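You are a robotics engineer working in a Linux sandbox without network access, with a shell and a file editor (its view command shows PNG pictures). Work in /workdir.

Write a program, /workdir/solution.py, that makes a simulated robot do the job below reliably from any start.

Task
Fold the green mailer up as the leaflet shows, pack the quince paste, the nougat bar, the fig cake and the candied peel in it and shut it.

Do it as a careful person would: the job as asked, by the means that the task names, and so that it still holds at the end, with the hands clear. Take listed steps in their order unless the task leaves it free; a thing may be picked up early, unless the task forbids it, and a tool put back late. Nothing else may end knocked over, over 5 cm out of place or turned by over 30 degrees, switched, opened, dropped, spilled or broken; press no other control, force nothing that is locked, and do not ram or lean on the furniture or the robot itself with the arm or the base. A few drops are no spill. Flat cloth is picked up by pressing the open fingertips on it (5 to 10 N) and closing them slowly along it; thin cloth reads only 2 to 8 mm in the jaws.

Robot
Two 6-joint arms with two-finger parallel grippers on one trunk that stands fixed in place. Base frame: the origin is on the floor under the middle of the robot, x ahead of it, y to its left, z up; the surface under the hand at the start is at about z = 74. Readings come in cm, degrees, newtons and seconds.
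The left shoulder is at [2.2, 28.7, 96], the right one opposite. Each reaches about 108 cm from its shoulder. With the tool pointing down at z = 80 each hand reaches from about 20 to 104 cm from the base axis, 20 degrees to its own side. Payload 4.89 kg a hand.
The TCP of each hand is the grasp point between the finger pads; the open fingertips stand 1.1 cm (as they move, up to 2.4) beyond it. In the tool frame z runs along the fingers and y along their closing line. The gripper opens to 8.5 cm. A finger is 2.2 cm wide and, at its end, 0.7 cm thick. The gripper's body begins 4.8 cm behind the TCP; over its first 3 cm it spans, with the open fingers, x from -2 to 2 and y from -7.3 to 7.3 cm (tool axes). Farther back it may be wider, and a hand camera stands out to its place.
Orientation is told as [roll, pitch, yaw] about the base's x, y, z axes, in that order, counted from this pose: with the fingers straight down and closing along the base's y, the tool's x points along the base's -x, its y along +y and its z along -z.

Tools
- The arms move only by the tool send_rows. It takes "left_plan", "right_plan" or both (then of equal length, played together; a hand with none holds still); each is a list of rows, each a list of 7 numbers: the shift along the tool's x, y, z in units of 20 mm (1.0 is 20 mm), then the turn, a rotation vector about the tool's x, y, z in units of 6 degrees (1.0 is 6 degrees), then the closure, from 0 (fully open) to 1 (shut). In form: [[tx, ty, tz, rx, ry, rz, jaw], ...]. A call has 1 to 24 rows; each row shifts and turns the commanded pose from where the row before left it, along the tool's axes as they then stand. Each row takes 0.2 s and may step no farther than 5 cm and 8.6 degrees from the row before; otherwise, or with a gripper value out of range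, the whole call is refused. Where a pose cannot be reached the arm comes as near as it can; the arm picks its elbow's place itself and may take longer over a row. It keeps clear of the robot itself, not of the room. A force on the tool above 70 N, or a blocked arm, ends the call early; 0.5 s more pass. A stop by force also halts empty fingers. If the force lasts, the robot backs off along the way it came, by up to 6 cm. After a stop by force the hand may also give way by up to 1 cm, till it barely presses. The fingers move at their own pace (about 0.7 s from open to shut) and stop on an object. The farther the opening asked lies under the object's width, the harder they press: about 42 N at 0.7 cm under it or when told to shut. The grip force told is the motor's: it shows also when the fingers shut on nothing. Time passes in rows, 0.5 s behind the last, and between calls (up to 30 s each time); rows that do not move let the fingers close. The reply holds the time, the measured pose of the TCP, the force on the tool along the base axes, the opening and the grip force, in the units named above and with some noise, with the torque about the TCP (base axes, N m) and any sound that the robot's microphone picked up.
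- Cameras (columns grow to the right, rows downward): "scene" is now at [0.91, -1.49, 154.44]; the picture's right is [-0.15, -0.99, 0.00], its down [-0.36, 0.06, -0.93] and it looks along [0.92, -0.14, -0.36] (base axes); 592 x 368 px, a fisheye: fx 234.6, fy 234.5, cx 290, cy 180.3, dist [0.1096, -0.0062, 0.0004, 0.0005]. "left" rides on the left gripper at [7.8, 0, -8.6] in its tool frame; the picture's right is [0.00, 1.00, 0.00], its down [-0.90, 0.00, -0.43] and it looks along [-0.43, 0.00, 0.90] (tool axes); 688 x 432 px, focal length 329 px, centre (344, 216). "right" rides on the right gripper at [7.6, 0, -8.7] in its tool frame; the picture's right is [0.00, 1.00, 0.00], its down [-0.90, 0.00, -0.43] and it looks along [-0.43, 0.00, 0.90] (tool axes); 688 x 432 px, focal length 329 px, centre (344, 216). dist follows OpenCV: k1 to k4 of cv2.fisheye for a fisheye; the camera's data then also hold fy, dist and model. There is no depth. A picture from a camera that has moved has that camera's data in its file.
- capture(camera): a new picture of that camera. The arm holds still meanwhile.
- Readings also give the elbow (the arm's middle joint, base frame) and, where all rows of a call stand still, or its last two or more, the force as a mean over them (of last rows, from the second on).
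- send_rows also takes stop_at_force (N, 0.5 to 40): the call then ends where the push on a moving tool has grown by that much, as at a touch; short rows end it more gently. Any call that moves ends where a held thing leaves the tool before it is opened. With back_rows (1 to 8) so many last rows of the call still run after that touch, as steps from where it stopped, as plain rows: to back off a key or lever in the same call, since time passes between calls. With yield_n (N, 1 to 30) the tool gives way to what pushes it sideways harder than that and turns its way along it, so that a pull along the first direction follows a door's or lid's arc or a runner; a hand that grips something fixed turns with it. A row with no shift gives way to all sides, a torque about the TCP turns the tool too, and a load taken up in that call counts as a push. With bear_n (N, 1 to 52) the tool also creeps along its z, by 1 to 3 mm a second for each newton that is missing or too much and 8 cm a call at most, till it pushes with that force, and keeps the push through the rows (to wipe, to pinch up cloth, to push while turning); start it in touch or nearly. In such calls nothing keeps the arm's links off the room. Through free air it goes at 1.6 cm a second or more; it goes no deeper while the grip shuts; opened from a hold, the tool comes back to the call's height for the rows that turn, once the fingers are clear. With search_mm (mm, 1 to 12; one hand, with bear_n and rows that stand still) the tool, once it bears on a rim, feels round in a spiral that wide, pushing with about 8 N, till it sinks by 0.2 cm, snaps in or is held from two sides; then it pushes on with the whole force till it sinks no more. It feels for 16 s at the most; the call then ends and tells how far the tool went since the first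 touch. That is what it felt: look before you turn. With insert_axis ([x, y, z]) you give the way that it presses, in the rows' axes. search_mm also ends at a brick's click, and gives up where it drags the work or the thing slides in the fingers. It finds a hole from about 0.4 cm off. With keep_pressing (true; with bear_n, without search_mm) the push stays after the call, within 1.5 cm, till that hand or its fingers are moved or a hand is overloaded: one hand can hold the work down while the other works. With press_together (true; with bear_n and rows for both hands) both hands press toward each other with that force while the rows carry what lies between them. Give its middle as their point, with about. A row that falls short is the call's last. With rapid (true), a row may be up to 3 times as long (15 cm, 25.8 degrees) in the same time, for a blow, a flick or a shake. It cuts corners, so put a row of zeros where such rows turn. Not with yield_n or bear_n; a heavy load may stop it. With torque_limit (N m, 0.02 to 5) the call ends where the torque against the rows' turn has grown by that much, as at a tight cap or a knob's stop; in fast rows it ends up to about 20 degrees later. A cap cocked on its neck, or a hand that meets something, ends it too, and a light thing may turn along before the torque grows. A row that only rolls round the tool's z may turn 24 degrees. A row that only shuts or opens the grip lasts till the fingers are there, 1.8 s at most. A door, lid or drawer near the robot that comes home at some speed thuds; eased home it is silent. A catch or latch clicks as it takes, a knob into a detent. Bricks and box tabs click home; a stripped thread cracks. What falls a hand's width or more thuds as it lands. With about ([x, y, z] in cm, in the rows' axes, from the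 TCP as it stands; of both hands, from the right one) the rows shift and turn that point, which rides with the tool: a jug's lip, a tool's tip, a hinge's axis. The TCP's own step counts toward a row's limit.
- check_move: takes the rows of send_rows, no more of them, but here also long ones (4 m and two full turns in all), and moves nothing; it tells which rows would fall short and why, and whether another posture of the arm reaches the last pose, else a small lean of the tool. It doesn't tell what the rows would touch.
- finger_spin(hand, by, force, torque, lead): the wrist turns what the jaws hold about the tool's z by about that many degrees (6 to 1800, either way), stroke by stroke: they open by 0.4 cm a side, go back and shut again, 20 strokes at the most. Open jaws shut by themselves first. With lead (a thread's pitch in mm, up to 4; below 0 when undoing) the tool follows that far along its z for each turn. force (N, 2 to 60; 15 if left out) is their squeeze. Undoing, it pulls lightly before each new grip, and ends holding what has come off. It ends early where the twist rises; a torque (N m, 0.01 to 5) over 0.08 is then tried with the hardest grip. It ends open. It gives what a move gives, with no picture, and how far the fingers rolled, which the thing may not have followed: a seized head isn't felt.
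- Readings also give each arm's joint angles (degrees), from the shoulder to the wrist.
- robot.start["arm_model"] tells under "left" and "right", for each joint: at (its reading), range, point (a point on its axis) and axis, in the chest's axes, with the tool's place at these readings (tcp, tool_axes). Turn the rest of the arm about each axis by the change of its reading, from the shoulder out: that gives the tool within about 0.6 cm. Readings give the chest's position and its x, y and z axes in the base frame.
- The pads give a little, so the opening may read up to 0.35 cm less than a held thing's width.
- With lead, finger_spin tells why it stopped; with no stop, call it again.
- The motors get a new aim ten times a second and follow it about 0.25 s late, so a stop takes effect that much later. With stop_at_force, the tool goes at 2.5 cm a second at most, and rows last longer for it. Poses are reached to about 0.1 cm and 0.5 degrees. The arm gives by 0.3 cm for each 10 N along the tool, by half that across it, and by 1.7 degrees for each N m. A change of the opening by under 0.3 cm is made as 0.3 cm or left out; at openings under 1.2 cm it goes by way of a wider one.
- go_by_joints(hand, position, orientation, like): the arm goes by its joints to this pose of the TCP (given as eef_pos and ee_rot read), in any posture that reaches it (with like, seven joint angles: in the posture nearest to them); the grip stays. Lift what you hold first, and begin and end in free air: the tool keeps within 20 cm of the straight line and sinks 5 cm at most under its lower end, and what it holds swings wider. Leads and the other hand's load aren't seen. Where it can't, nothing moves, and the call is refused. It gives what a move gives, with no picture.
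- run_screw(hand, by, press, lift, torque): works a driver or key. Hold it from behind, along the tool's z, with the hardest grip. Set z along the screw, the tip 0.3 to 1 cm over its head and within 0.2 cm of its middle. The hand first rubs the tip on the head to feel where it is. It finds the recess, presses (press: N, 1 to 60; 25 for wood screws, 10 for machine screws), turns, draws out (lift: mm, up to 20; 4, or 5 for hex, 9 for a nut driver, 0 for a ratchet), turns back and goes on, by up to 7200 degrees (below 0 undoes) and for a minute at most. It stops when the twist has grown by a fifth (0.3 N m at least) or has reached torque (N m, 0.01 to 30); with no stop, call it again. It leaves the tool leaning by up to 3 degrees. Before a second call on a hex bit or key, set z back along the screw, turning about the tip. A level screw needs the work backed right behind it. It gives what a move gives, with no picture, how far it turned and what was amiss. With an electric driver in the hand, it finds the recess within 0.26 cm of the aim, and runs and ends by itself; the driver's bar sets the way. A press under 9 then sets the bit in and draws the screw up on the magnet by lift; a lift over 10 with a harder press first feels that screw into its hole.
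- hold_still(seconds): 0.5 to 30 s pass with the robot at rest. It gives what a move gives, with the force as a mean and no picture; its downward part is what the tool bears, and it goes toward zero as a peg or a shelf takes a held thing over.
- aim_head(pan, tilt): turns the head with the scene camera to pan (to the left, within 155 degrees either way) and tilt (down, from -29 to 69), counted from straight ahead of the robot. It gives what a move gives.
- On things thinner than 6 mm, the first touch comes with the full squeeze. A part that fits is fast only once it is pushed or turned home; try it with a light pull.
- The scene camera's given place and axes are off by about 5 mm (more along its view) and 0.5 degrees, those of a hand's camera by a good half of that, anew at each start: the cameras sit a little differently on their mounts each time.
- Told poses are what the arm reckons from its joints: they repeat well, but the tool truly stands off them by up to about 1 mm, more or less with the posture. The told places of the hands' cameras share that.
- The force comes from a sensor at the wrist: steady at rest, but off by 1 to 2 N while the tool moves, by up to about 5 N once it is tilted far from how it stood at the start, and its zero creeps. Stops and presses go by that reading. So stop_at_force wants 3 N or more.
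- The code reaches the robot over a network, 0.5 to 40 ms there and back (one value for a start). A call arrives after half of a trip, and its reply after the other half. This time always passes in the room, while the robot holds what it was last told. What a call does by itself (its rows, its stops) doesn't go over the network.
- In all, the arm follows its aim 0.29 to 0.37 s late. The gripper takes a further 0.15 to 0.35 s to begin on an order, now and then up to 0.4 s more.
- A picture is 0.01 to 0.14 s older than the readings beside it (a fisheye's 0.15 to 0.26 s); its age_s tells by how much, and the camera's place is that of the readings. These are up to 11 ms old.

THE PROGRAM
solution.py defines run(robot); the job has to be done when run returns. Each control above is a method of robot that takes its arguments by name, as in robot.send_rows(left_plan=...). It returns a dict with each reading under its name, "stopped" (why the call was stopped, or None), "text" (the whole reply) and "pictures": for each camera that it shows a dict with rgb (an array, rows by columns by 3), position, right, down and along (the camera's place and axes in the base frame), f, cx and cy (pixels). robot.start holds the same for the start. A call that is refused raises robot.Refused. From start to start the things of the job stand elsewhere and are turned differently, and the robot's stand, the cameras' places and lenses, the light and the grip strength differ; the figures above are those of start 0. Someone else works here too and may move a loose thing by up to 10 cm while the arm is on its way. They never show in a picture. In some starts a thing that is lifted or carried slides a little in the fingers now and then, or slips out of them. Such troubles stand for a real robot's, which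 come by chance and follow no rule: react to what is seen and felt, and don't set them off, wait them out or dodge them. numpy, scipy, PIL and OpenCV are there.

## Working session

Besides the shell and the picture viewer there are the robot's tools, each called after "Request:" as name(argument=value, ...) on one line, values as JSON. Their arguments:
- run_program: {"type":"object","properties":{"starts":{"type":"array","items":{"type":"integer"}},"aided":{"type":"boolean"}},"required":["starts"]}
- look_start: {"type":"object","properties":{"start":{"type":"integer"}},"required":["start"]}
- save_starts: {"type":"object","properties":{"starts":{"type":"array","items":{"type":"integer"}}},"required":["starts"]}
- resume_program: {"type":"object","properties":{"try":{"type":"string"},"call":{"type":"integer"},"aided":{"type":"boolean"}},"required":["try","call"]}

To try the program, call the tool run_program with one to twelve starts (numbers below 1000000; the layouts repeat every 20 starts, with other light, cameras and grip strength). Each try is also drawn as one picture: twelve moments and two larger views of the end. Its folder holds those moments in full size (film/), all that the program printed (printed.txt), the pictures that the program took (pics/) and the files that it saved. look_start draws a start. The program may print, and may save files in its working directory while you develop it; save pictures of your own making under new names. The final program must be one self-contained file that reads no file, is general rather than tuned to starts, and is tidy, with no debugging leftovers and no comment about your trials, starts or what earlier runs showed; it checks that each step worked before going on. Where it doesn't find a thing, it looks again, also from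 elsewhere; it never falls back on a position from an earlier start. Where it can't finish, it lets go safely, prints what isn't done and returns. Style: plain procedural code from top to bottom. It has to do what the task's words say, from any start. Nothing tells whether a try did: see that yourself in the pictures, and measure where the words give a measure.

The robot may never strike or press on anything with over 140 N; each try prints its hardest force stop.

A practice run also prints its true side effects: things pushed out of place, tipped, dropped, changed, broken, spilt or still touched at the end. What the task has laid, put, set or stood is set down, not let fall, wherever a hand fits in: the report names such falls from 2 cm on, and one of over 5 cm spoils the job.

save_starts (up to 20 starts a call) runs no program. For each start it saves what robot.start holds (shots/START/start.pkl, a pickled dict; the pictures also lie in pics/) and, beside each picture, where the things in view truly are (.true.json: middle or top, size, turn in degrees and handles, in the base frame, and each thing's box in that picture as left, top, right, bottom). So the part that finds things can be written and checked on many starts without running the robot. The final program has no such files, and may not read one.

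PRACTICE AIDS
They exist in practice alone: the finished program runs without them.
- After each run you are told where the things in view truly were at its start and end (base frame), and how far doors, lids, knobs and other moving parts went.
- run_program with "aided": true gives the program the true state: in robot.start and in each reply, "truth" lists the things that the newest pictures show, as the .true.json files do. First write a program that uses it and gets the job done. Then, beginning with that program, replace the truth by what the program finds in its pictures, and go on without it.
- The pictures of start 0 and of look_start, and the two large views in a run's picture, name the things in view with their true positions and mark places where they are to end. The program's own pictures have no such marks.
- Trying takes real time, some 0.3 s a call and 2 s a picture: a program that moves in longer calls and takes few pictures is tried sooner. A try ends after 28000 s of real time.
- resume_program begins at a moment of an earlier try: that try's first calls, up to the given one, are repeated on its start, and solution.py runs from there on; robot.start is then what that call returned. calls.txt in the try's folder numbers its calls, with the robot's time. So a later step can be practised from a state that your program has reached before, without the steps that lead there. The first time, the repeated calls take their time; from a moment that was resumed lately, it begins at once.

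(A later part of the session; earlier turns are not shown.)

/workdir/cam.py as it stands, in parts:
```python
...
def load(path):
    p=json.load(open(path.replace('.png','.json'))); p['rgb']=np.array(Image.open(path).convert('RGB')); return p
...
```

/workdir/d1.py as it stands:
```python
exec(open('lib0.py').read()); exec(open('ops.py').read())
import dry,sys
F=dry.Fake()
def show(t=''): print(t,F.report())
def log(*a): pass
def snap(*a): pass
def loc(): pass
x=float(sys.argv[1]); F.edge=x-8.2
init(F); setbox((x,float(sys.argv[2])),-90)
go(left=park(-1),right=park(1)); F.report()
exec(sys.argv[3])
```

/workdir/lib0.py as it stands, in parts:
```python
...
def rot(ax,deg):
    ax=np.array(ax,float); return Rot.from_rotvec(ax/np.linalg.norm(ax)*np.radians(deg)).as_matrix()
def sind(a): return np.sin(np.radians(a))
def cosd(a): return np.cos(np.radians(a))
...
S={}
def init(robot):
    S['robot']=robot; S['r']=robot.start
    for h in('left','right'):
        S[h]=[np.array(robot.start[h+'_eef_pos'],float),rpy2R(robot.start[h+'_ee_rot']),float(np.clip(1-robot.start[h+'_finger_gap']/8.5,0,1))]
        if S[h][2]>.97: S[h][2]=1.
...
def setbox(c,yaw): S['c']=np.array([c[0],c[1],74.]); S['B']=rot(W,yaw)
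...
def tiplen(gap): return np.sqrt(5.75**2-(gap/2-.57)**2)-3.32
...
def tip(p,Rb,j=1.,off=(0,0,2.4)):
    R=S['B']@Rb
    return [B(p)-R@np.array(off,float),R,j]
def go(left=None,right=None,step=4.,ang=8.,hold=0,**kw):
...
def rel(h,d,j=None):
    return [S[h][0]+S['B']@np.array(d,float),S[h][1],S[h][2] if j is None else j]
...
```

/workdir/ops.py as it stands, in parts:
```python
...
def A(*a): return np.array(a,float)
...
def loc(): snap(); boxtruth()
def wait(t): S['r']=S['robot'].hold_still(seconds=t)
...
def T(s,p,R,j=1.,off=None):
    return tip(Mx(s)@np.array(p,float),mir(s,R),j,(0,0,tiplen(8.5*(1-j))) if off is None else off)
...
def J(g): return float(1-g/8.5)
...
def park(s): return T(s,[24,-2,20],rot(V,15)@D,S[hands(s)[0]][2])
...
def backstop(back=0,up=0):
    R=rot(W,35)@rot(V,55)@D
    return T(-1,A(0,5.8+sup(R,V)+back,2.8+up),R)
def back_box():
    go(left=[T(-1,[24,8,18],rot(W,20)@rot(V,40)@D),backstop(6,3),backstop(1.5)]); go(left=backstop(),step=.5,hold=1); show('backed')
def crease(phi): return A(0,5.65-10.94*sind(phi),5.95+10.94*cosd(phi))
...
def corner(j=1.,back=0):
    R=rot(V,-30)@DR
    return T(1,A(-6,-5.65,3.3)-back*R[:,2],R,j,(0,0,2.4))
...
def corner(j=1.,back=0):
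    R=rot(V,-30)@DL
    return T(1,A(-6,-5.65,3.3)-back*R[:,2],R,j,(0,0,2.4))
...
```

```bash
cd /workdir; cat log.txt; rm log.txt; python mont.py s=.7 c=2 _left _right
```

```text
[430] start |l -24.01 -1.97 20.05 F -0.3 -0.6 -0.5 |r 23.95 -1.98 19.98 F 0.0 0.3 0.7 g6.0 |M 56.2 -7.9 74.1 -89 0 | LIW=90 LLW=89 LOW=90 LWT=89 RBE=90 RIW=89 RLW=91 ROW=90 RWT=90
[436] tuck pinched |l -24.00 -1.97 20.05 F -0.3 -0.6 -0.2 |r 0.03 5.58 18.48 F 0.0 0.2 0.8 g0.29 | BW=89 lid=1
[438] tuck (10, -25) |l -24.01 -1.98 20.06 F -0.2 -0.6 -0.1 |r 0.01 10.88 17.86 F -0.7 0.8 10.8 g0.29 |M 56.9 -7.9 75.5 -89 14 | lid=-0
[441] tuck (60, -42) |l -24.00 -1.98 20.05 F -0.1 -0.5 -0.2 |r -0.01 12.58 15.98 F 2.2 2.0 8.1 g0.29 |M 58.8 -7.9 78.4 -89 50 | FW=90 lid=38 TF=30
[444] tuck (120, -42) |l -24.01 -2.04 20.10 F -0.1 -0.7 -0.5 |r -0.04 10.93 15.28 F -0.9 -8.9 31.4 g0.29 |M 59.0 -7.8 78.3 -89 48 | BW=91 FW=91 lid=39 TF=84
[450] held |l -24.00 -2.03 20.10 F -0.1 -0.9 -0.2 |r -0.01 10.98 15.30 F 1.5 -7.5 30.7 g0.29 |M 59.2 -7.9 78.3 -89 48 |
[453] tuck (66, -32) |l -23.97 -1.98 20.06 F -0.0 -0.7 -0.1 |r 0.00 10.45 16.79 F 1.4 1.9 5.8 g0.29 |M 58.5 -7.8 77.7 -89 40 | BW=89 lid=36 TF=40
[457] tuck (55, 24) |l -23.98 -1.96 20.06 F -0.0 -1.0 -0.2 |r 0.06 -0.46 16.12 F 1.8 -0.4 0.4 g0.32 |M 56.6 -7.9 74.1 -89 0 | BW=90 lid=26 TF=52
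[460] tuck (64, 6) |l -23.97 -1.96 20.05 F -0.0 -0.9 -0.2 |r 0.02 2.92 17.26 F 1.2 -1.3 0.2 g0.29 |M 57.5 -7.9 74.2 -88 0 | BW=90 lid=14 TF=57
[462] let go |l -23.97 -1.97 20.06 F 0.1 -0.8 -0.1 |r 0.03 2.73 17.33 F 1.4 -1.6 0.4 g4.29 |M 57.5 -7.9 74.1 -88 0 | lid=16 TF=48
[464] away |l -23.96 -1.97 20.06 F -0.2 -0.9 -0.2 |r 0.04 -7.23 25.08 F 1.6 0.3 -0.2 g4.29 |
[468] backed |l 0.04 6.87 2.82 F -3.2 -1.9 2.3 |r -0.16 -8.47 25.03 F 1.0 -0.3 -0.2 g4.29 |
[471] astride |l 0.04 6.86 2.82 F -3.1 -2.2 2.3 |r 0.01 5.33 17.66 F -0.9 -0.1 1.3 g6.99 |
[473] cradle 8 80 |l 0.05 6.86 2.83 F -3.2 -2.2 2.5 |r -0.01 3.99 16.00 F -0.6 -0.4 1.7 g6.32 | lid=20
[475] cradle 12 92 |l 0.05 6.86 2.83 F -3.2 -2.1 2.3 |r 0.06 2.70 15.17 F -0.3 -0.3 2.4 g5.25 | lid=27
[476] cradle 16 104 |l 0.04 6.86 2.83 F -3.1 -2.2 2.4 |r 0.02 1.93 14.37 F -1.3 -1.7 4.8 g4.47 | lid=34
[478] cradle 22 111 |l 0.04 6.87 2.83 F -3.1 -2.3 2.4 |r 0.07 1.06 13.61 F -0.1 1.2 1.7 g3.89 |M 57.4 -7.9 74.1 -88 0 | BW=91 lid=39
[480] cradle 35 111 |l 0.05 6.86 2.83 F -2.9 -2.1 2.4 |r 0.09 -0.57 12.31 F -0.2 1.5 2.0 g3.89 |M 57.2 -7.9 74.1 -88 0 | FW=91 lid=52
[482] cradle 48 111 |l 0.05 6.86 2.83 F -3.0 -2.1 2.4 |r 0.04 -1.81 10.76 F 0.7 1.9 1.7 g3.89 | LBE=90 lid=65
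[484] cradle 58 111 |l 0.05 6.86 2.83 F -3.1 -2.0 2.3 |r 0.05 -2.57 9.40 F 1.1 1.5 1.8 g3.89 | lid=76
[485] cradle 63 111 |l 0.05 6.87 2.83 F -3.0 -2.1 2.4 |r 0.07 -2.85 8.62 F 1.3 0.9 1.8 g3.89 | lid=81
[487] cradle 68 111 |l 0.04 6.86 2.83 F -3.3 -2.2 2.4 |r 0.07 -3.01 7.90 F 1.1 0.2 3.0 g3.89 |M 57.1 -7.9 74.1 -88 0 | lid=86 TF=46
/workdir/runs/038_start2 ['237_scene', '241_scene', '243_scene', '245_scene', '248_scene', '250_scene', '252_scene', '255_scene', '256_scene', '260_scene', '262_scene', '264_scene', '266_scene', '268_scene', '270_scene', '271_left', '272_right', '274_scene', '276_scene', '278_scene', '279_left', '280_right', '282_scene']
```

```bash
cd /workdir; cat >> ops.py <<'E'
def cradle(phi,th,more=0,back=0,b=3.2,pmin=-20):
    p=max(pmin,phi-(180-th)/2); R=rot(U,p)@DR
    bB=p-phi+180-th; bA=phi-p
    Bp=crease(phi)+rot(U,phi+th)@A(0,.15,b)
    g=b*(sind(bB)+cosd(bB)*np.tan(np.radians(bA)))+.3+more
    return tip(Bp-R[:,1]*g/2-R[:,2]*back+2*U,R,J(g),(0,0,tiplen(g)))
def behind(phi,dv=0,dw=0):
    R=rot(U,-20)@DR
    return tip(crease(phi)+A(2,.15+dv,-1.3+dw)+R[:,1]*4.25,R,0.,(0,0,tiplen(8.5)))
def close():
    go(right=[tip([2,-1,27],DR,0),behind(-14,2,6),behind(-14,2)],hold=1); snap(); show('astride')
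    go(right=[behind(-14),behind(0),behind(12)],step=1,hold=1); snap(); show('fwd')
    for phi,th,b in ((13,72,4.3),(14,82,4.2),(15,92,4),(16,102,3.7),(17,111,3.3)):
        go(right=cradle(phi,th,b=b),step=.7,ang=4,hold=3); snap(); show(f'cradle {phi} {th}')
    snap('right')
    go(left=corner(.6),hold=3); go(left=[corner(.6,10),park(-1)]); snap(); show('free')
    back_box()
    for phi,th in ((35,111),(48,111),(58,111),(63,111),(68,111)):
        go(right=cradle(phi,th),step=.7,ang=4,hold=2); snap(); show(f'cradle {phi} {th}')
        if phi in(63,): snap('left','right')
E
cat > solution.py <<'E'
exec(open('/workdir/lib0.py').read()); exec(open('/workdir/ops.py').read())
def run(robot):
    init(robot); S['left'][2]=1.; loc(); show('start')
    close()
E
python d1.py 56 -8 "go(left=corner(),right=tip([5,-5,25],rot(U,40)@DR,.5)); show(); close()"
```

```text
 gap=12.8(block-finger) lim=34.0(r2) sing=62.0(l) tab=7.5(lcam)
astride gap=9.6(block-finger) lim=40.4(r2) sing=62.0(l) tab=7.5(lcam)
fwd gap=7.7(block-finger) lim=46.5(l2) sing=62.0(l) tab=7.5(lcam)
cradle 13 72 gap=7.4(block-finger) lim=46.5(l2) sing=62.0(l) tab=7.5(lcam)
cradle 14 82 gap=7.5(block-finger) lim=46.5(l2) sing=62.0(l) tab=7.5(lcam)
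cradle 15 92 gap=7.4(block-finger) lim=46.5(l2) sing=62.0(l) tab=7.5(lcam)
cradle 16 102 gap=7.5(block-finger) lim=46.5(l2) sing=62.0(l) tab=7.5(lcam)
cradle 17 111 gap=7.6(block-finger) lim=46.5(l2) sing=62.0(l) tab=7.5(lcam)
free gap=7.6(block-finger) lim=44.2(l2) sing=61.1(l) tab=7.5(lcam)
backed gap=5.5(finger-finger) lim=51.7(l1) sing=39.8(l) tab=3.9(lbody)
cradle 35 111 gap=5.7(finger-finger) lim=56.5(l1) sing=39.8(l) tab=3.9(lbody)
cradle 48 111 gap=6.9(finger-finger) lim=47.5(r2) sing=39.8(l) tab=3.9(lbody)
cradle 58 111 gap=7.9(finger-finger) lim=40.0(r2) sing=39.8(l) tab=3.9(lbody)
cradle 63 111 gap=8.4(finger-finger) lim=37.0(r2) sing=39.8(l) tab=3.9(lbody)
cradle 68 111 gap=8.6(finger-finger) lim=34.5(r2) sing=39.8(l) tab=3.9(lbody)
```

Request:
resume_program(try="037_start2", call=207, aided=true)

```text
start 2: the program ran to its end; ended at 493 s after 34 calls; force stops 0; side effects: gift box lid is still touched; gift box flap is still touched; picture: runs/039_start2/film.png
truly, at the start (base frame, cm): green mailer middle [66.0, -10.1, 74.1], turned -91.0 degrees; quince paste middle [71.8, 21.7, 74.9], turned 14.0 degrees; green mailer inside top [66.4, -10.1, 74.3], turned -91.0 degrees; nougat bar middle [87.4, 9.5, 74.8], turned -157.0 degrees; fig cake middle [55.8, -45.0, 74.9], turned -163.0 degrees; candied peel middle [66.6, -39.1, 74.8], turned -16.0 degrees; green mailer left inner wall middle [66.3, 9.1, 74.1], turned to 0.0 degrees (shut 90.0, open 0.0); green mailer left wall top middle [66.3, 5.9, 74.1], turned to 0.0 degrees (shut 90.0, open 0.0); green mailer left outer wall middle [66.2, 2.7, 74.1], turned to -0.0 degrees (shut 90.0, open 0.0); green mailer left front ear middle [57.8, 2.0, 74.1], turned to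 -0.0 degrees (shut 90.0, open 0.0); green mailer left back ear middle [74.6, 1.8, 74.1], turned to 0.0 degrees (shut 90.0, open 0.0); green mailer front wall middle [57.5, -9.9, 74.1], turned to 0.0 degrees (shut 90.0, open 0.0); green mailer left lid wing middle [83.2, 0.5, 74.1], turned to 0.0 degrees (shut 90.0, open 0.0); green mailer back wall middle [74.6, -10.2, 74.1], turned to -0.0 degrees (shut 90.0, open 0.0); green mailer right inner wall middle [65.8, -29.2, 74.1], turned to 0.0 degrees (shut 90.0, open 0.0); green mailer right wall top middle [65.8, -26.0, 74.1], turned to 0.0 degrees (shut 90.0, open 0.0)
truly, at the end (base frame, cm): green mailer middle [56.0, -8.0, 74.1], turned -89.0 degrees; quince paste middle [58.4, -3.9, 75.2], turned 90.0 degrees; nougat bar middle [53.8, -4.8, 75.1], turned -89.0 degrees; fig cake middle [54.1, -12.4, 75.2], turned -89.0 degrees; candied peel middle [58.9, -12.0, 75.1], turned -89.0 degrees; green mailer tuck flap middle [51.4, -8.1, 81.9], turned to 110.4 degrees (shut 90.0, open 0.0); green mailer back wall middle [61.6, -7.9, 77.1], turned to 91.3 degrees (shut 90.0, open 0.0); green mailer lid middle [56.5, -8.0, 82.2], turned to 64.2 degrees (shut 90.0, open 0.0); green mailer front wall middle [50.4, -8.1, 77.0], turned to 90.1 degrees (shut 90.0, open 0.0); green mailer right lid wing middle [55.7, -16.6, 80.3], turned to 91.3 degrees (shut 90.0, open 0.0); green mailer left back ear middle [59.0, 1.6, 76.9], turned to 89.5 degrees (shut 90.0, open 0.0); green mailer right wall top middle [56.1, -17.5, 79.9], turned to 90.5 degrees (shut 90.0, open 0.0); green mailer right front ear middle [53.0, -17.5, 76.9], turned to 89.5 degrees (shut 90.0, open 0.0); green mailer right inner wall middle [56.1, -17.1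, 77.1], turned to 88.8 degrees (shut 90.0, open 0.0); green mailer left inner wall middle [55.9, 1.2, 77.1], turned to 90.4 degrees (shut 90.0, open 0.0); green mailer right outer wall middle [56.1, -17.8, 77.1], turned to 89.5 degrees (shut 90.0, open 0.0)
truly, parts that move: green mailer left inner wall turns from 90 (shut) to 0 (open) degrees: 0 at the start, 0 to 90.4 on the way, 90.4 at the end; green mailer left wall top turns from 90 (shut) to 0 (open) degrees: 0 at the start, 0 to 88.9 on the way, 88.9 at the end; green mailer left outer wall turns from 90 (shut) to 0 (open) degrees: -0 at the start, -0 to 89.5 on the way, 89.5 at the end; green mailer left front ear turns from 90 (shut) to 0 (open) degrees: -0 at the start, -0 to -0 on the way, -0 at the end; green mailer left back ear turns from 90 (shut) to 0 (open) degrees: 0 at the start, 0 to 89.5 on the way, 89.5 at the end; green mailer front wall turns from 90 (shut) to 0 (open) degrees: 0 at the start, 0 to 90.3 on the way, 90.1 at the end; green mailer left lid wing turns from 90 (shut) to 0 (open) degrees: 0 at the start, 0 to 97.9 on the way, 88.8 at the end; green mailer back wall turns from 90 (shut) to 0 (open) degrees: -0 at the start, -0 to 91.3 on the way, 91.3 at the end
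```

```bash
cd /workdir; cat log.txt; rm log.txt; python mont.py s=.7 c=2 _left _right
```

```text
[459] start |l -5.96 -5.64 3.29 F -1.6 -0.9 -0.1 g0.29 |r 5.00 -5.12 25.00 F 1.3 0.7 -0.2 g4.29 |M 56.1 -7.9 74.1 -89 0 | BW=91 FW=90 LIW=90 LLW=89 LOW=90 LWT=89 lid=-14 RIW=89 RWT=90 TF=68
[462] astride |l -5.97 -5.63 3.29 F -1.7 -1.6 1.3 g0.29 |r 1.90 6.50 16.81 F -0.5 -0.7 0.9 g8.53 |M 56.1 -7.9 74.2 -89 0 | RLW=91
[465] fwd |l -5.96 -5.65 3.29 F -0.8 -2.0 0.0 g0.29 |r 1.94 -0.40 16.92 F -0.7 1.3 0.8 g8.53 |M 56.0 -7.9 74.2 -89 0 | LLW=92 lid=9
[467] cradle 13 72 |l -5.96 -5.64 3.29 F -1.5 -1.8 -0.1 g0.29 |r 1.97 1.39 16.36 F -0.6 -0.7 1.4 g5.25 |M 56.0 -7.9 74.1 -89 0 | TF=74
[469] cradle 14 82 |l -5.96 -5.64 3.29 F -1.3 -1.8 0.6 g0.29 |r 1.96 1.34 15.52 F -0.6 -0.9 2.2 g5.28 | TF=84
[471] cradle 15 92 |l -5.96 -5.64 3.29 F -0.6 -1.2 0.1 g0.29 |r 1.97 1.45 14.77 F -0.3 -0.4 2.7 g5.28 | lid=10 TF=93
[472] cradle 16 102 |l -5.96 -5.64 3.29 F -1.2 -1.8 0.4 g0.29 |r 1.96 1.60 14.26 F -0.3 -0.5 4.1 g4.87 | LLW=93 lid=11 TF=101
  !! stopped in row 4 (right hand): the held thing left the tool; the commanded pose is now the measured one
[474] cradle 17 111 |l -5.96 -5.65 3.29 F -1.3 -2.0 0.3 g0.29 |r 1.97 1.68 14.01 F 0.3 -0.3 5.1 g4.09 | LLW=94 lid=13 TF=110
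[480] free |l -24.02 -2.00 20.02 F -0.3 -0.7 -0.4 g3.39 |r 1.97 1.69 14.01 F -0.4 -1.1 4.9 g4.09 | LLW=89 RBE=90 ROW=90
[484] backed |l 0.04 6.93 2.81 F -3.4 -2.0 2.4 |r 1.97 1.69 13.98 F -0.5 -0.4 3.4 g4.09 |
[486] cradle 35 111 |l 0.04 6.93 2.79 F -3.4 -2.3 2.1 |r 2.02 -0.59 12.44 F -1.8 1.1 2.6 g4.09 |M 55.9 -8.0 74.1 -89 0 | lid=30 TF=112
[488] cradle 48 111 |l 0.04 6.93 2.79 F -3.5 -2.0 2.2 |r 2.00 -1.88 10.91 F 0.6 0.4 3.3 g4.09 | lid=43
[490] cradle 58 111 |l 0.04 6.93 2.79 F -3.6 -2.2 2.1 |r 1.96 -2.61 9.52 F 0.5 0.4 2.6 g4.09 |M 56.0 -8.0 74.1 -89 0 | lid=54
[492] cradle 63 111 |l 0.03 6.93 2.79 F -3.4 -2.3 2.2 |r 1.98 -2.90 8.84 F -0.0 -0.5 3.3 g4.09 | lid=58
[493] cradle 68 111 |l 0.04 6.92 2.79 F -3.4 -2.2 2.1 |r 1.97 -3.17 8.02 F 2.6 -1.2 3.8 g4.12 | LBE=90 lid=64 RFE=90 TF=110
/workdir/runs/039_start2 ['255_scene', '257_scene', '259_scene', '261_scene', '263_scene', '265_scene', '267_scene', '270_scene', '271_right', '274_scene', '278_scene', '280_scene', '282_scene', '284_scene', '285_left', '286_right', '288_scene']
```

```bash
cd /workdir; tail -2 runs/039_start2/calls.txt; cat >> ops.py <<'E'
def onlid(phi,p,g,s=7.8,dz=0):
    R=rot(U,p)@DR
    Ap=A(2,5.65,5.95+dz)+rot(U,phi)@A(0,.15,s)
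    return tip(Ap+R[:,1]*g/2,R,J(g),(0,0,tiplen(g)))
def home():
    for phi in (72,75):
        go(right=cradle(phi,111),step=.4,ang=4,hold=2); snap(); show(f'cradle {phi}')
    snap('right')
    go(right=onlid(76,36,5.5),step=.5,hold=3); snap(); show('open')
    for phi,p,s in ((82,20,8.3),(88,5,9),(92,0,9.5),(95,0,9.5)):
        go(right=onlid(phi,p,5.5,s),step=.5,ang=5,hold=2); snap(); show(f'lid {phi}')
    wait(6); show('held')
    go(right=[rel('right',[0,0,8]),park(1)],left=[backstop(4,3),park(-1)]); snap(); show('away'); wait(10); snap(); show('later')
    go(right=T(1,[0,-12,12],rot(U,30)@D,0)); snap('right')
E
cat > solution.py <<'E'
exec(open('/workdir/lib0.py').read()); exec(open('/workdir/ops.py').read())
def run(robot):
    init(robot); S['left'][2]=1.; setbox((56.1,-7.9),-89); S['right']=cradle(68,111); snap(); show('start')
    home()
E
```

```text
240 493.3 s send_rows
241 493.3 s capture
```

Request:
resume_program(try="039_start2", call=240, aided=true)

```text
start 2: the program ran to its end; ended at 529 s after 23 calls; force stops 0; side effects: none; picture: runs/040_start2/film.png
truly, at the start (base frame, cm): green mailer middle [66.0, -10.1, 74.1], turned -91.0 degrees; quince paste middle [71.8, 21.7, 74.9], turned 14.0 degrees; green mailer inside top [66.4, -10.1, 74.3], turned -91.0 degrees; nougat bar middle [87.4, 9.5, 74.8], turned -157.0 degrees; fig cake middle [55.8, -45.0, 74.9], turned -163.0 degrees; candied peel middle [66.6, -39.1, 74.8], turned -16.0 degrees; green mailer left inner wall middle [66.3, 9.1, 74.1], turned to 0.0 degrees (shut 90.0, open 0.0); green mailer left wall top middle [66.3, 5.9, 74.1], turned to 0.0 degrees (shut 90.0, open 0.0); green mailer left outer wall middle [66.2, 2.7, 74.1],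 turned to -0.0 degrees (shut 90.0, open 0.0); green mailer left front ear middle [57.8, 2.0, 74.1], turned to -0.0 degrees (shut 90.0, open 0.0); green mailer left back ear middle [74.6, 1.8, 74.1], turned to 0.0 degrees (shut 90.0, open 0.0); green mailer front wall middle [57.5, -9.9, 74.1], turned to 0.0 degrees (shut 90.0, open 0.0); green mailer left lid wing middle [83.2, 0.5, 74.1], turned to 0.0 degrees (shut 90.0, open 0.0); green mailer back wall middle [74.6, -10.2, 74.1], turned to -0.0 degrees (shut 90.0, open 0.0); green mailer right inner wall middle [65.8, -29.2, 74.1], turned to 0.0 degrees (shut 90.0, open 0.0); green mailer right wall top middle [65.8, -26.0, 74.1], turned to 0.0 degrees (shut 90.0, open 0.0)
truly, at the end (base frame, cm): green mailer middle [53.6, -8.1, 74.1], turned -90.0 degrees; fig cake middle [52.1, -12.5, 75.2], turned -89.0 degrees; candied peel middle [57.0, -12.1, 75.1], turned -89.0 degrees; green mailer front wall middle [47.9, -8.1, 77.0], turned to 89.1 degrees (shut 90.0, open 0.0); green mailer tuck flap middle [48.2, -8.1, 76.9], turned to 88.5 degrees (shut 90.0, open 0.0); green mailer lid middle [53.6, -8.1, 79.7], turned to 91.1 degrees (shut 90.0, open 0.0); green mailer right wall top middle [53.6, -17.6, 80.0], turned to 90.4 degrees (shut 90.0, open 0.0); green mailer left wall top middle [53.5, 1.4, 80.0], turned to 88.9 degrees (shut 90.0, open 0.0); green mailer left lid wing middle [53.6, 0.7, 77.6], turned to 88.9 degrees (shut 90.0, open 0.0); green mailer right inner wall middle [53.6, -17.2, 77.1], turned to 88.9 degrees (shut 90.0, open 0.0); green mailer left inner wall middle [53.5, 1.1, 77.1], turned to 90.4 degrees (shut 90.0, open 0.0); green mailer right outer wall middle [53.6, -17.9, 77.1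], turned to 89.5 degrees (shut 90.0, open 0.0); green mailer left outer wall middle [53.5, 1.8, 77.1], turned to 89.5 degrees (shut 90.0, open 0.0); green mailer back wall middle [59.2, -8.0, 77.1], turned to 91.3 degrees (shut 90.0, open 0.0); green mailer right back ear middle [56.7, -17.6, 76.9], turned to 89.5 degrees (shut 90.0, open 0.0)
truly, parts that move: green mailer left inner wall turns from 90 (shut) to 0 (open) degrees: 0 at the start, 0 to 90.4 on the way, 90.4 at the end; green mailer left wall top turns from 90 (shut) to 0 (open) degrees: 0 at the start, 0 to 88.9 on the way, 88.9 at the end; green mailer left outer wall turns from 90 (shut) to 0 (open) degrees: -0 at the start, -0 to 89.5 on the way, 89.5 at the end; green mailer left front ear turns from 90 (shut) to 0 (open) degrees: -0 at the start, -0 to -0 on the way, -0 at the end; green mailer left back ear turns from 90 (shut) to 0 (open) degrees: 0 at the start, 0 to 0 on the way, 0 at the end; green mailer front wall turns from 90 (shut) to 0 (open) degrees: 0 at the start, 0 to 90.7 on the way, 89.1 at the end; green mailer left lid wing turns from 90 (shut) to 0 (open) degrees: 0 at the start, 0 to 97.9 on the way, 88.9 at the end; green mailer back wall turns from 90 (shut) to 0 (open) degrees: -0 at the start, -0 to 91.3 on the way, 91.3 at the end
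```

```bash
cd /workdir; cat log.txt; rm log.txt; python mont.py s=.8 c=2 _left _right
```

```text
[493] start |l 0.03 6.93 2.79 F -3.4 -2.2 2.1 |r 1.99 -3.17 8.02 F 2.6 -1.2 3.8 g4.12 |M 56.0 -8.0 74.1 -89 0 | BW=91 FW=90 LIW=90 LLW=89 lid=64 RIW=89 RLW=91 ROW=90 RWT=90 TF=110
[495] cradle 72 |l 0.03 6.94 2.79 F -3.4 -2.1 2.2 |r 1.99 -3.26 7.44 F 1.8 -1.3 2.5 g4.09 | lid=68
[496] cradle 75 |l 0.02 6.93 2.80 F -3.4 -1.9 2.2 |r 2.00 -3.31 7.34 F 2.9 -1.2 12.3 g4.15 | FW=91 lid=69 TF=112
[498] open |l 0.03 6.94 2.79 F -3.4 -2.0 2.2 |r 2.00 -4.05 6.66 F 1.6 2.5 6.6 g5.83 |M 55.7 -8.0 74.1 -89 0 | FW=86 LOW=90 LWT=89 lid=72 RFE=90 TF=102
[500] lid 82 |l 0.03 6.94 2.79 F -3.2 -2.1 2.2 |r 1.95 -5.06 6.41 F 0.4 2.4 1.6 g5.63 |M 54.4 -8.0 74.1 -90 0 | BW=90 FW=85 lid=79 RBE=90 TF=95
[502] lid 88 |l 0.02 6.94 2.79 F -3.5 -2.2 2.3 |r 2.01 -6.06 6.23 F 0.6 1.4 1.9 g5.51 |M 53.6 -8.1 74.1 -90 0 | BW=91 FW=89 lid=85 TF=94
[503] lid 92 |l 0.03 6.94 2.79 F -3.5 -2.1 2.3 |r 2.00 -6.55 5.95 F 0.4 2.0 3.7 g5.57 | lid=90 TF=90
[505] lid 95 |l 0.03 6.93 2.80 F -3.5 -2.2 2.4 |r 1.98 -6.43 5.71 F 2.2 1.2 10.4 g5.63 | lid=91 TF=88
[511] held |l 0.03 6.93 2.80 F -3.4 -2.1 2.5 |r 1.97 -6.44 5.71 F 2.0 1.2 10.3 g5.63 |
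[515] away |l -24.07 -1.98 19.98 F 0.1 -0.5 -0.6 |r 24.05 -1.97 20.00 F -0.7 0.2 -0.3 g5.51 |
[525] later |l -24.05 -2.00 19.95 F -0.0 -0.4 -0.5 |r 24.02 -1.98 20.03 F -0.4 0.5 -0.1 g5.51 |
/workdir/runs/040_start2 ['291_scene', '293_scene', '295_scene', '296_right', '298_scene', '300_scene', '302_scene', '304_scene', '306_scene', '309_scene', '311_scene', '313_right']
```

View /workdir/pics/a.png

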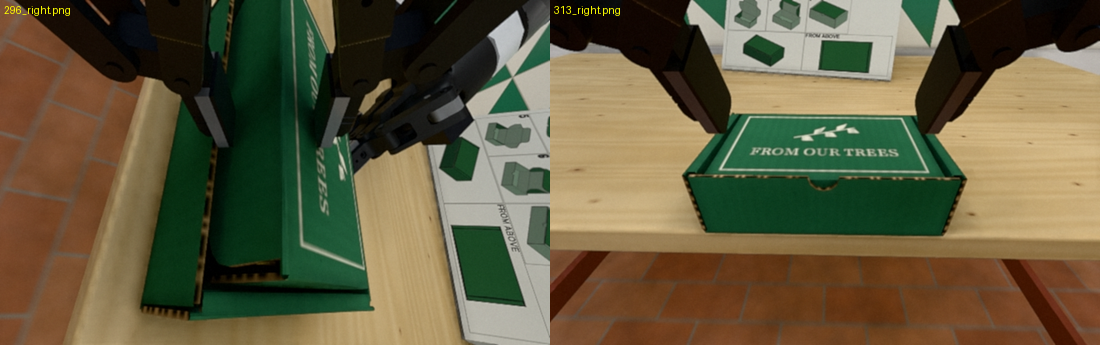

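```bash
cd /workdir; cat cam.py; python - <<'E'
import json,glob
for s in range(20):
    T={}
    for f in glob.glob(f'shots/{s}/pics/*.true.json'):
        t=json.load(open(f))
        for x in [v for v in t.values() if isinstance(v,list)][0]:
            T[x['name']]=x
    print(s,' '.join(f"{n[:2]}({T[n]['centre'][0]:.0f},{T[n]['centre'][1]:.0f},{T[n]['yaw']:.0f})" if n in T else n[:2]+'?' for n in ('green mailer','quince paste','nougat bar','fig cake','candied peel','leaflet')),[T[n]['size'] for n in('quince paste','nougat bar','fig cake','candied peel','green mailer') if n in T]==[[6.2,4,1.8],[7,3.4,1.7],[5.6,4.2,1.8],[6.4,3.8,1.7],[19.6,11.3,.3]])
E
```

```text
import numpy as np, cv2
def ray(p,u,v):
    if p.get('model')=='fisheye':
        K=np.array([[p['f'],0,p['cx']],[0,p['fy'],p['cy']],[0,0,1.]])
        q=cv2.fisheye.undistortPoints(np.array([[[u,v]]],float),K,np.array(p['dist'],float))[0,0]
    else: q=((u-p['cx'])/p['f'],(v-p['cy'])/p['f'])
    d=np.array(p['along'])+q[0]*np.array(p['right'])+q[1]*np.array(p['down'])
    return d/np.linalg.norm(d)
def onplane(p,u,v,z=74.):
    d=ray(p,u,v); o=np.array(p['position']); return o+d*(z-o[2])/d[2]
def proj(p,P):
    P=np.asarray(P,float); d=P-np.array(p['position'])
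    x=d@np.array(p['right']); y=d@np.array(p['down']); z=d@np.array(p['along'])
    if p.get('model')=='fisheye':
        r=np.hypot(x,y); th=np.arctan2(r,z); k=p['dist']
        td=th*(1+k[0]*th**2+k[1]*th**4+k[2]*th**6+k[3]*th**8)
        return np.stack([p['cx']+p['f']*td*x/(r+1e-9),p['cy']+p['fy']*td*y/(r+1e-9)],-1)
    return np.stack([p['cx']+p['f']*x/z,p['cy']+p['f']*y/z],-1)
def topview(p,x0,x1,y0,y1,s,z=74.):
    xs=np.arange(x1,x0,-1/s); ys=np.arange(y1,y0,-1/s)
    X,Y=np.meshgrid(xs,ys,indexing='ij')
    uv=proj(p,np.stack([X,Y,np.full_like(X,z)],-1)).astype(np.float32)
    return cv2.remap(p['rgb'],uv[...,0],uv[...,1],cv2.INTER_CUBIC)
import json
from PIL import Image
def load(path):
    p=json.load(open(path.replace('.png','.json'))); p['rgb']=np.array(Image.open(path).convert('RGB')); return p
def boxview(p,c,yaw,u0,u1,v0,v1,s,z=74.15):
    a=np.radians(yaw); eu=np.array([np.cos(a),np.sin(a),0]); ev=np.array([-np.sin(a),np.cos(a),0])
    V,U=np.meshgrid(np.arange(v1,v0,-1/s),np.arange(u0,u1,1/s),indexing='ij')
    P=np.array([c[0],c[1],z])+U[...,None]*eu+V[...,None]*ev
    uv=proj(p,P).astype(np.float32)
    return cv2.remap(p['rgb'],uv[...,0],uv[...,1],cv2.INTER_CUBIC)
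0 gr(78,-15,-36) qu(95,26,106) no(68,11,-150) fi(66,-36,165) ca(100,-35,132) le? True
1 gr(67,-8,-78) qu(69,26,55) no(80,18,112) fi(88,-33,2) ca(77,-57,-39) le? True
2 gr(66,-10,-91) qu(72,22,14) no(87,10,-157) fi(56,-45,-163) ca(67,-39,-16) le? True
3 gr(71,-10,-99) qu(75,21,39) no(64,30,-138) fi(59,-35,-1) ca(72,-40,150) le? True
4 gr(54,-8,-87) qu(74,30,-173) no(70,16,44) fi(83,-27,17) ca(56,-36,34) le? True
5 gr(58,-11,-82) qu(76,16,-89) no(65,33,-113) fi(74,-37,-157) ca(76,-26,-18) le? True
6 gr(57,0,-111) qu(63,36,55) no(88,30,-152) fi(50,-27,-69) ca(68,-28,-7) le? True
7 gr(77,11,-165) qu(62,34,3) no(74,40,-25) fi(68,-38,-32) ca(74,-23,88) le? True
8 gr(63,10,-115) qu(82,42,51) no(89,22,49) fi(60,-26,-89) ca(78,-15,59) le? True
9 gr(71,11,-35) qu(69,40,-168) no(79,48,165) fi(60,-18,-171) ca(88,-13,122) le? True
10 gr(66,9,-96) qu(62,42,165) no(83,28,66) fi(56,-20,-91) ca(61,-30,104) le? True
11 gr(75,-6,96) qu(89,14,-25) no(75,24,-43) fi(66,-48,-53) ca(88,-33,165) le? True
12 gr(77,18,-147) qu(83,51,43) no(74,41,13) fi(73,-20,114) ca(86,-23,138) le? True
13 gr(68,16,-58) qu(55,40,74) no(83,49,-63) fi(72,-30,-157) ca(78,-15,-150) le? True
14 gr(64,-10,-93) qu(66,21,-5) no(77,27,32) fi(57,-40,-58) ca(71,-45,-123) le? True
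15 gr(72,0,-57) qu(69,29,-139) no(70,40,-100) fi(65,-45,106) ca(85,-31,-165) le? True
16 gr(80,-8,167) qu(71,32,125) no(73,23,149) fi(62,-37,-118) ca(76,-50,119) le? True
17 gr(66,2,-97) qu(70,32,-17) no(83,23,165) fi(83,-24,22) ca(77,-33,-23) le? True
18 gr(61,-8,-180) qu(49,23,37) no(58,40,167) fi(51,-47,58) ca(43,-31,87) le? True
19 gr(67,22,142) qu(90,31,-73) no(66,47,180) fi(54,-10,-68) ca(58,-18,75) le? True
```

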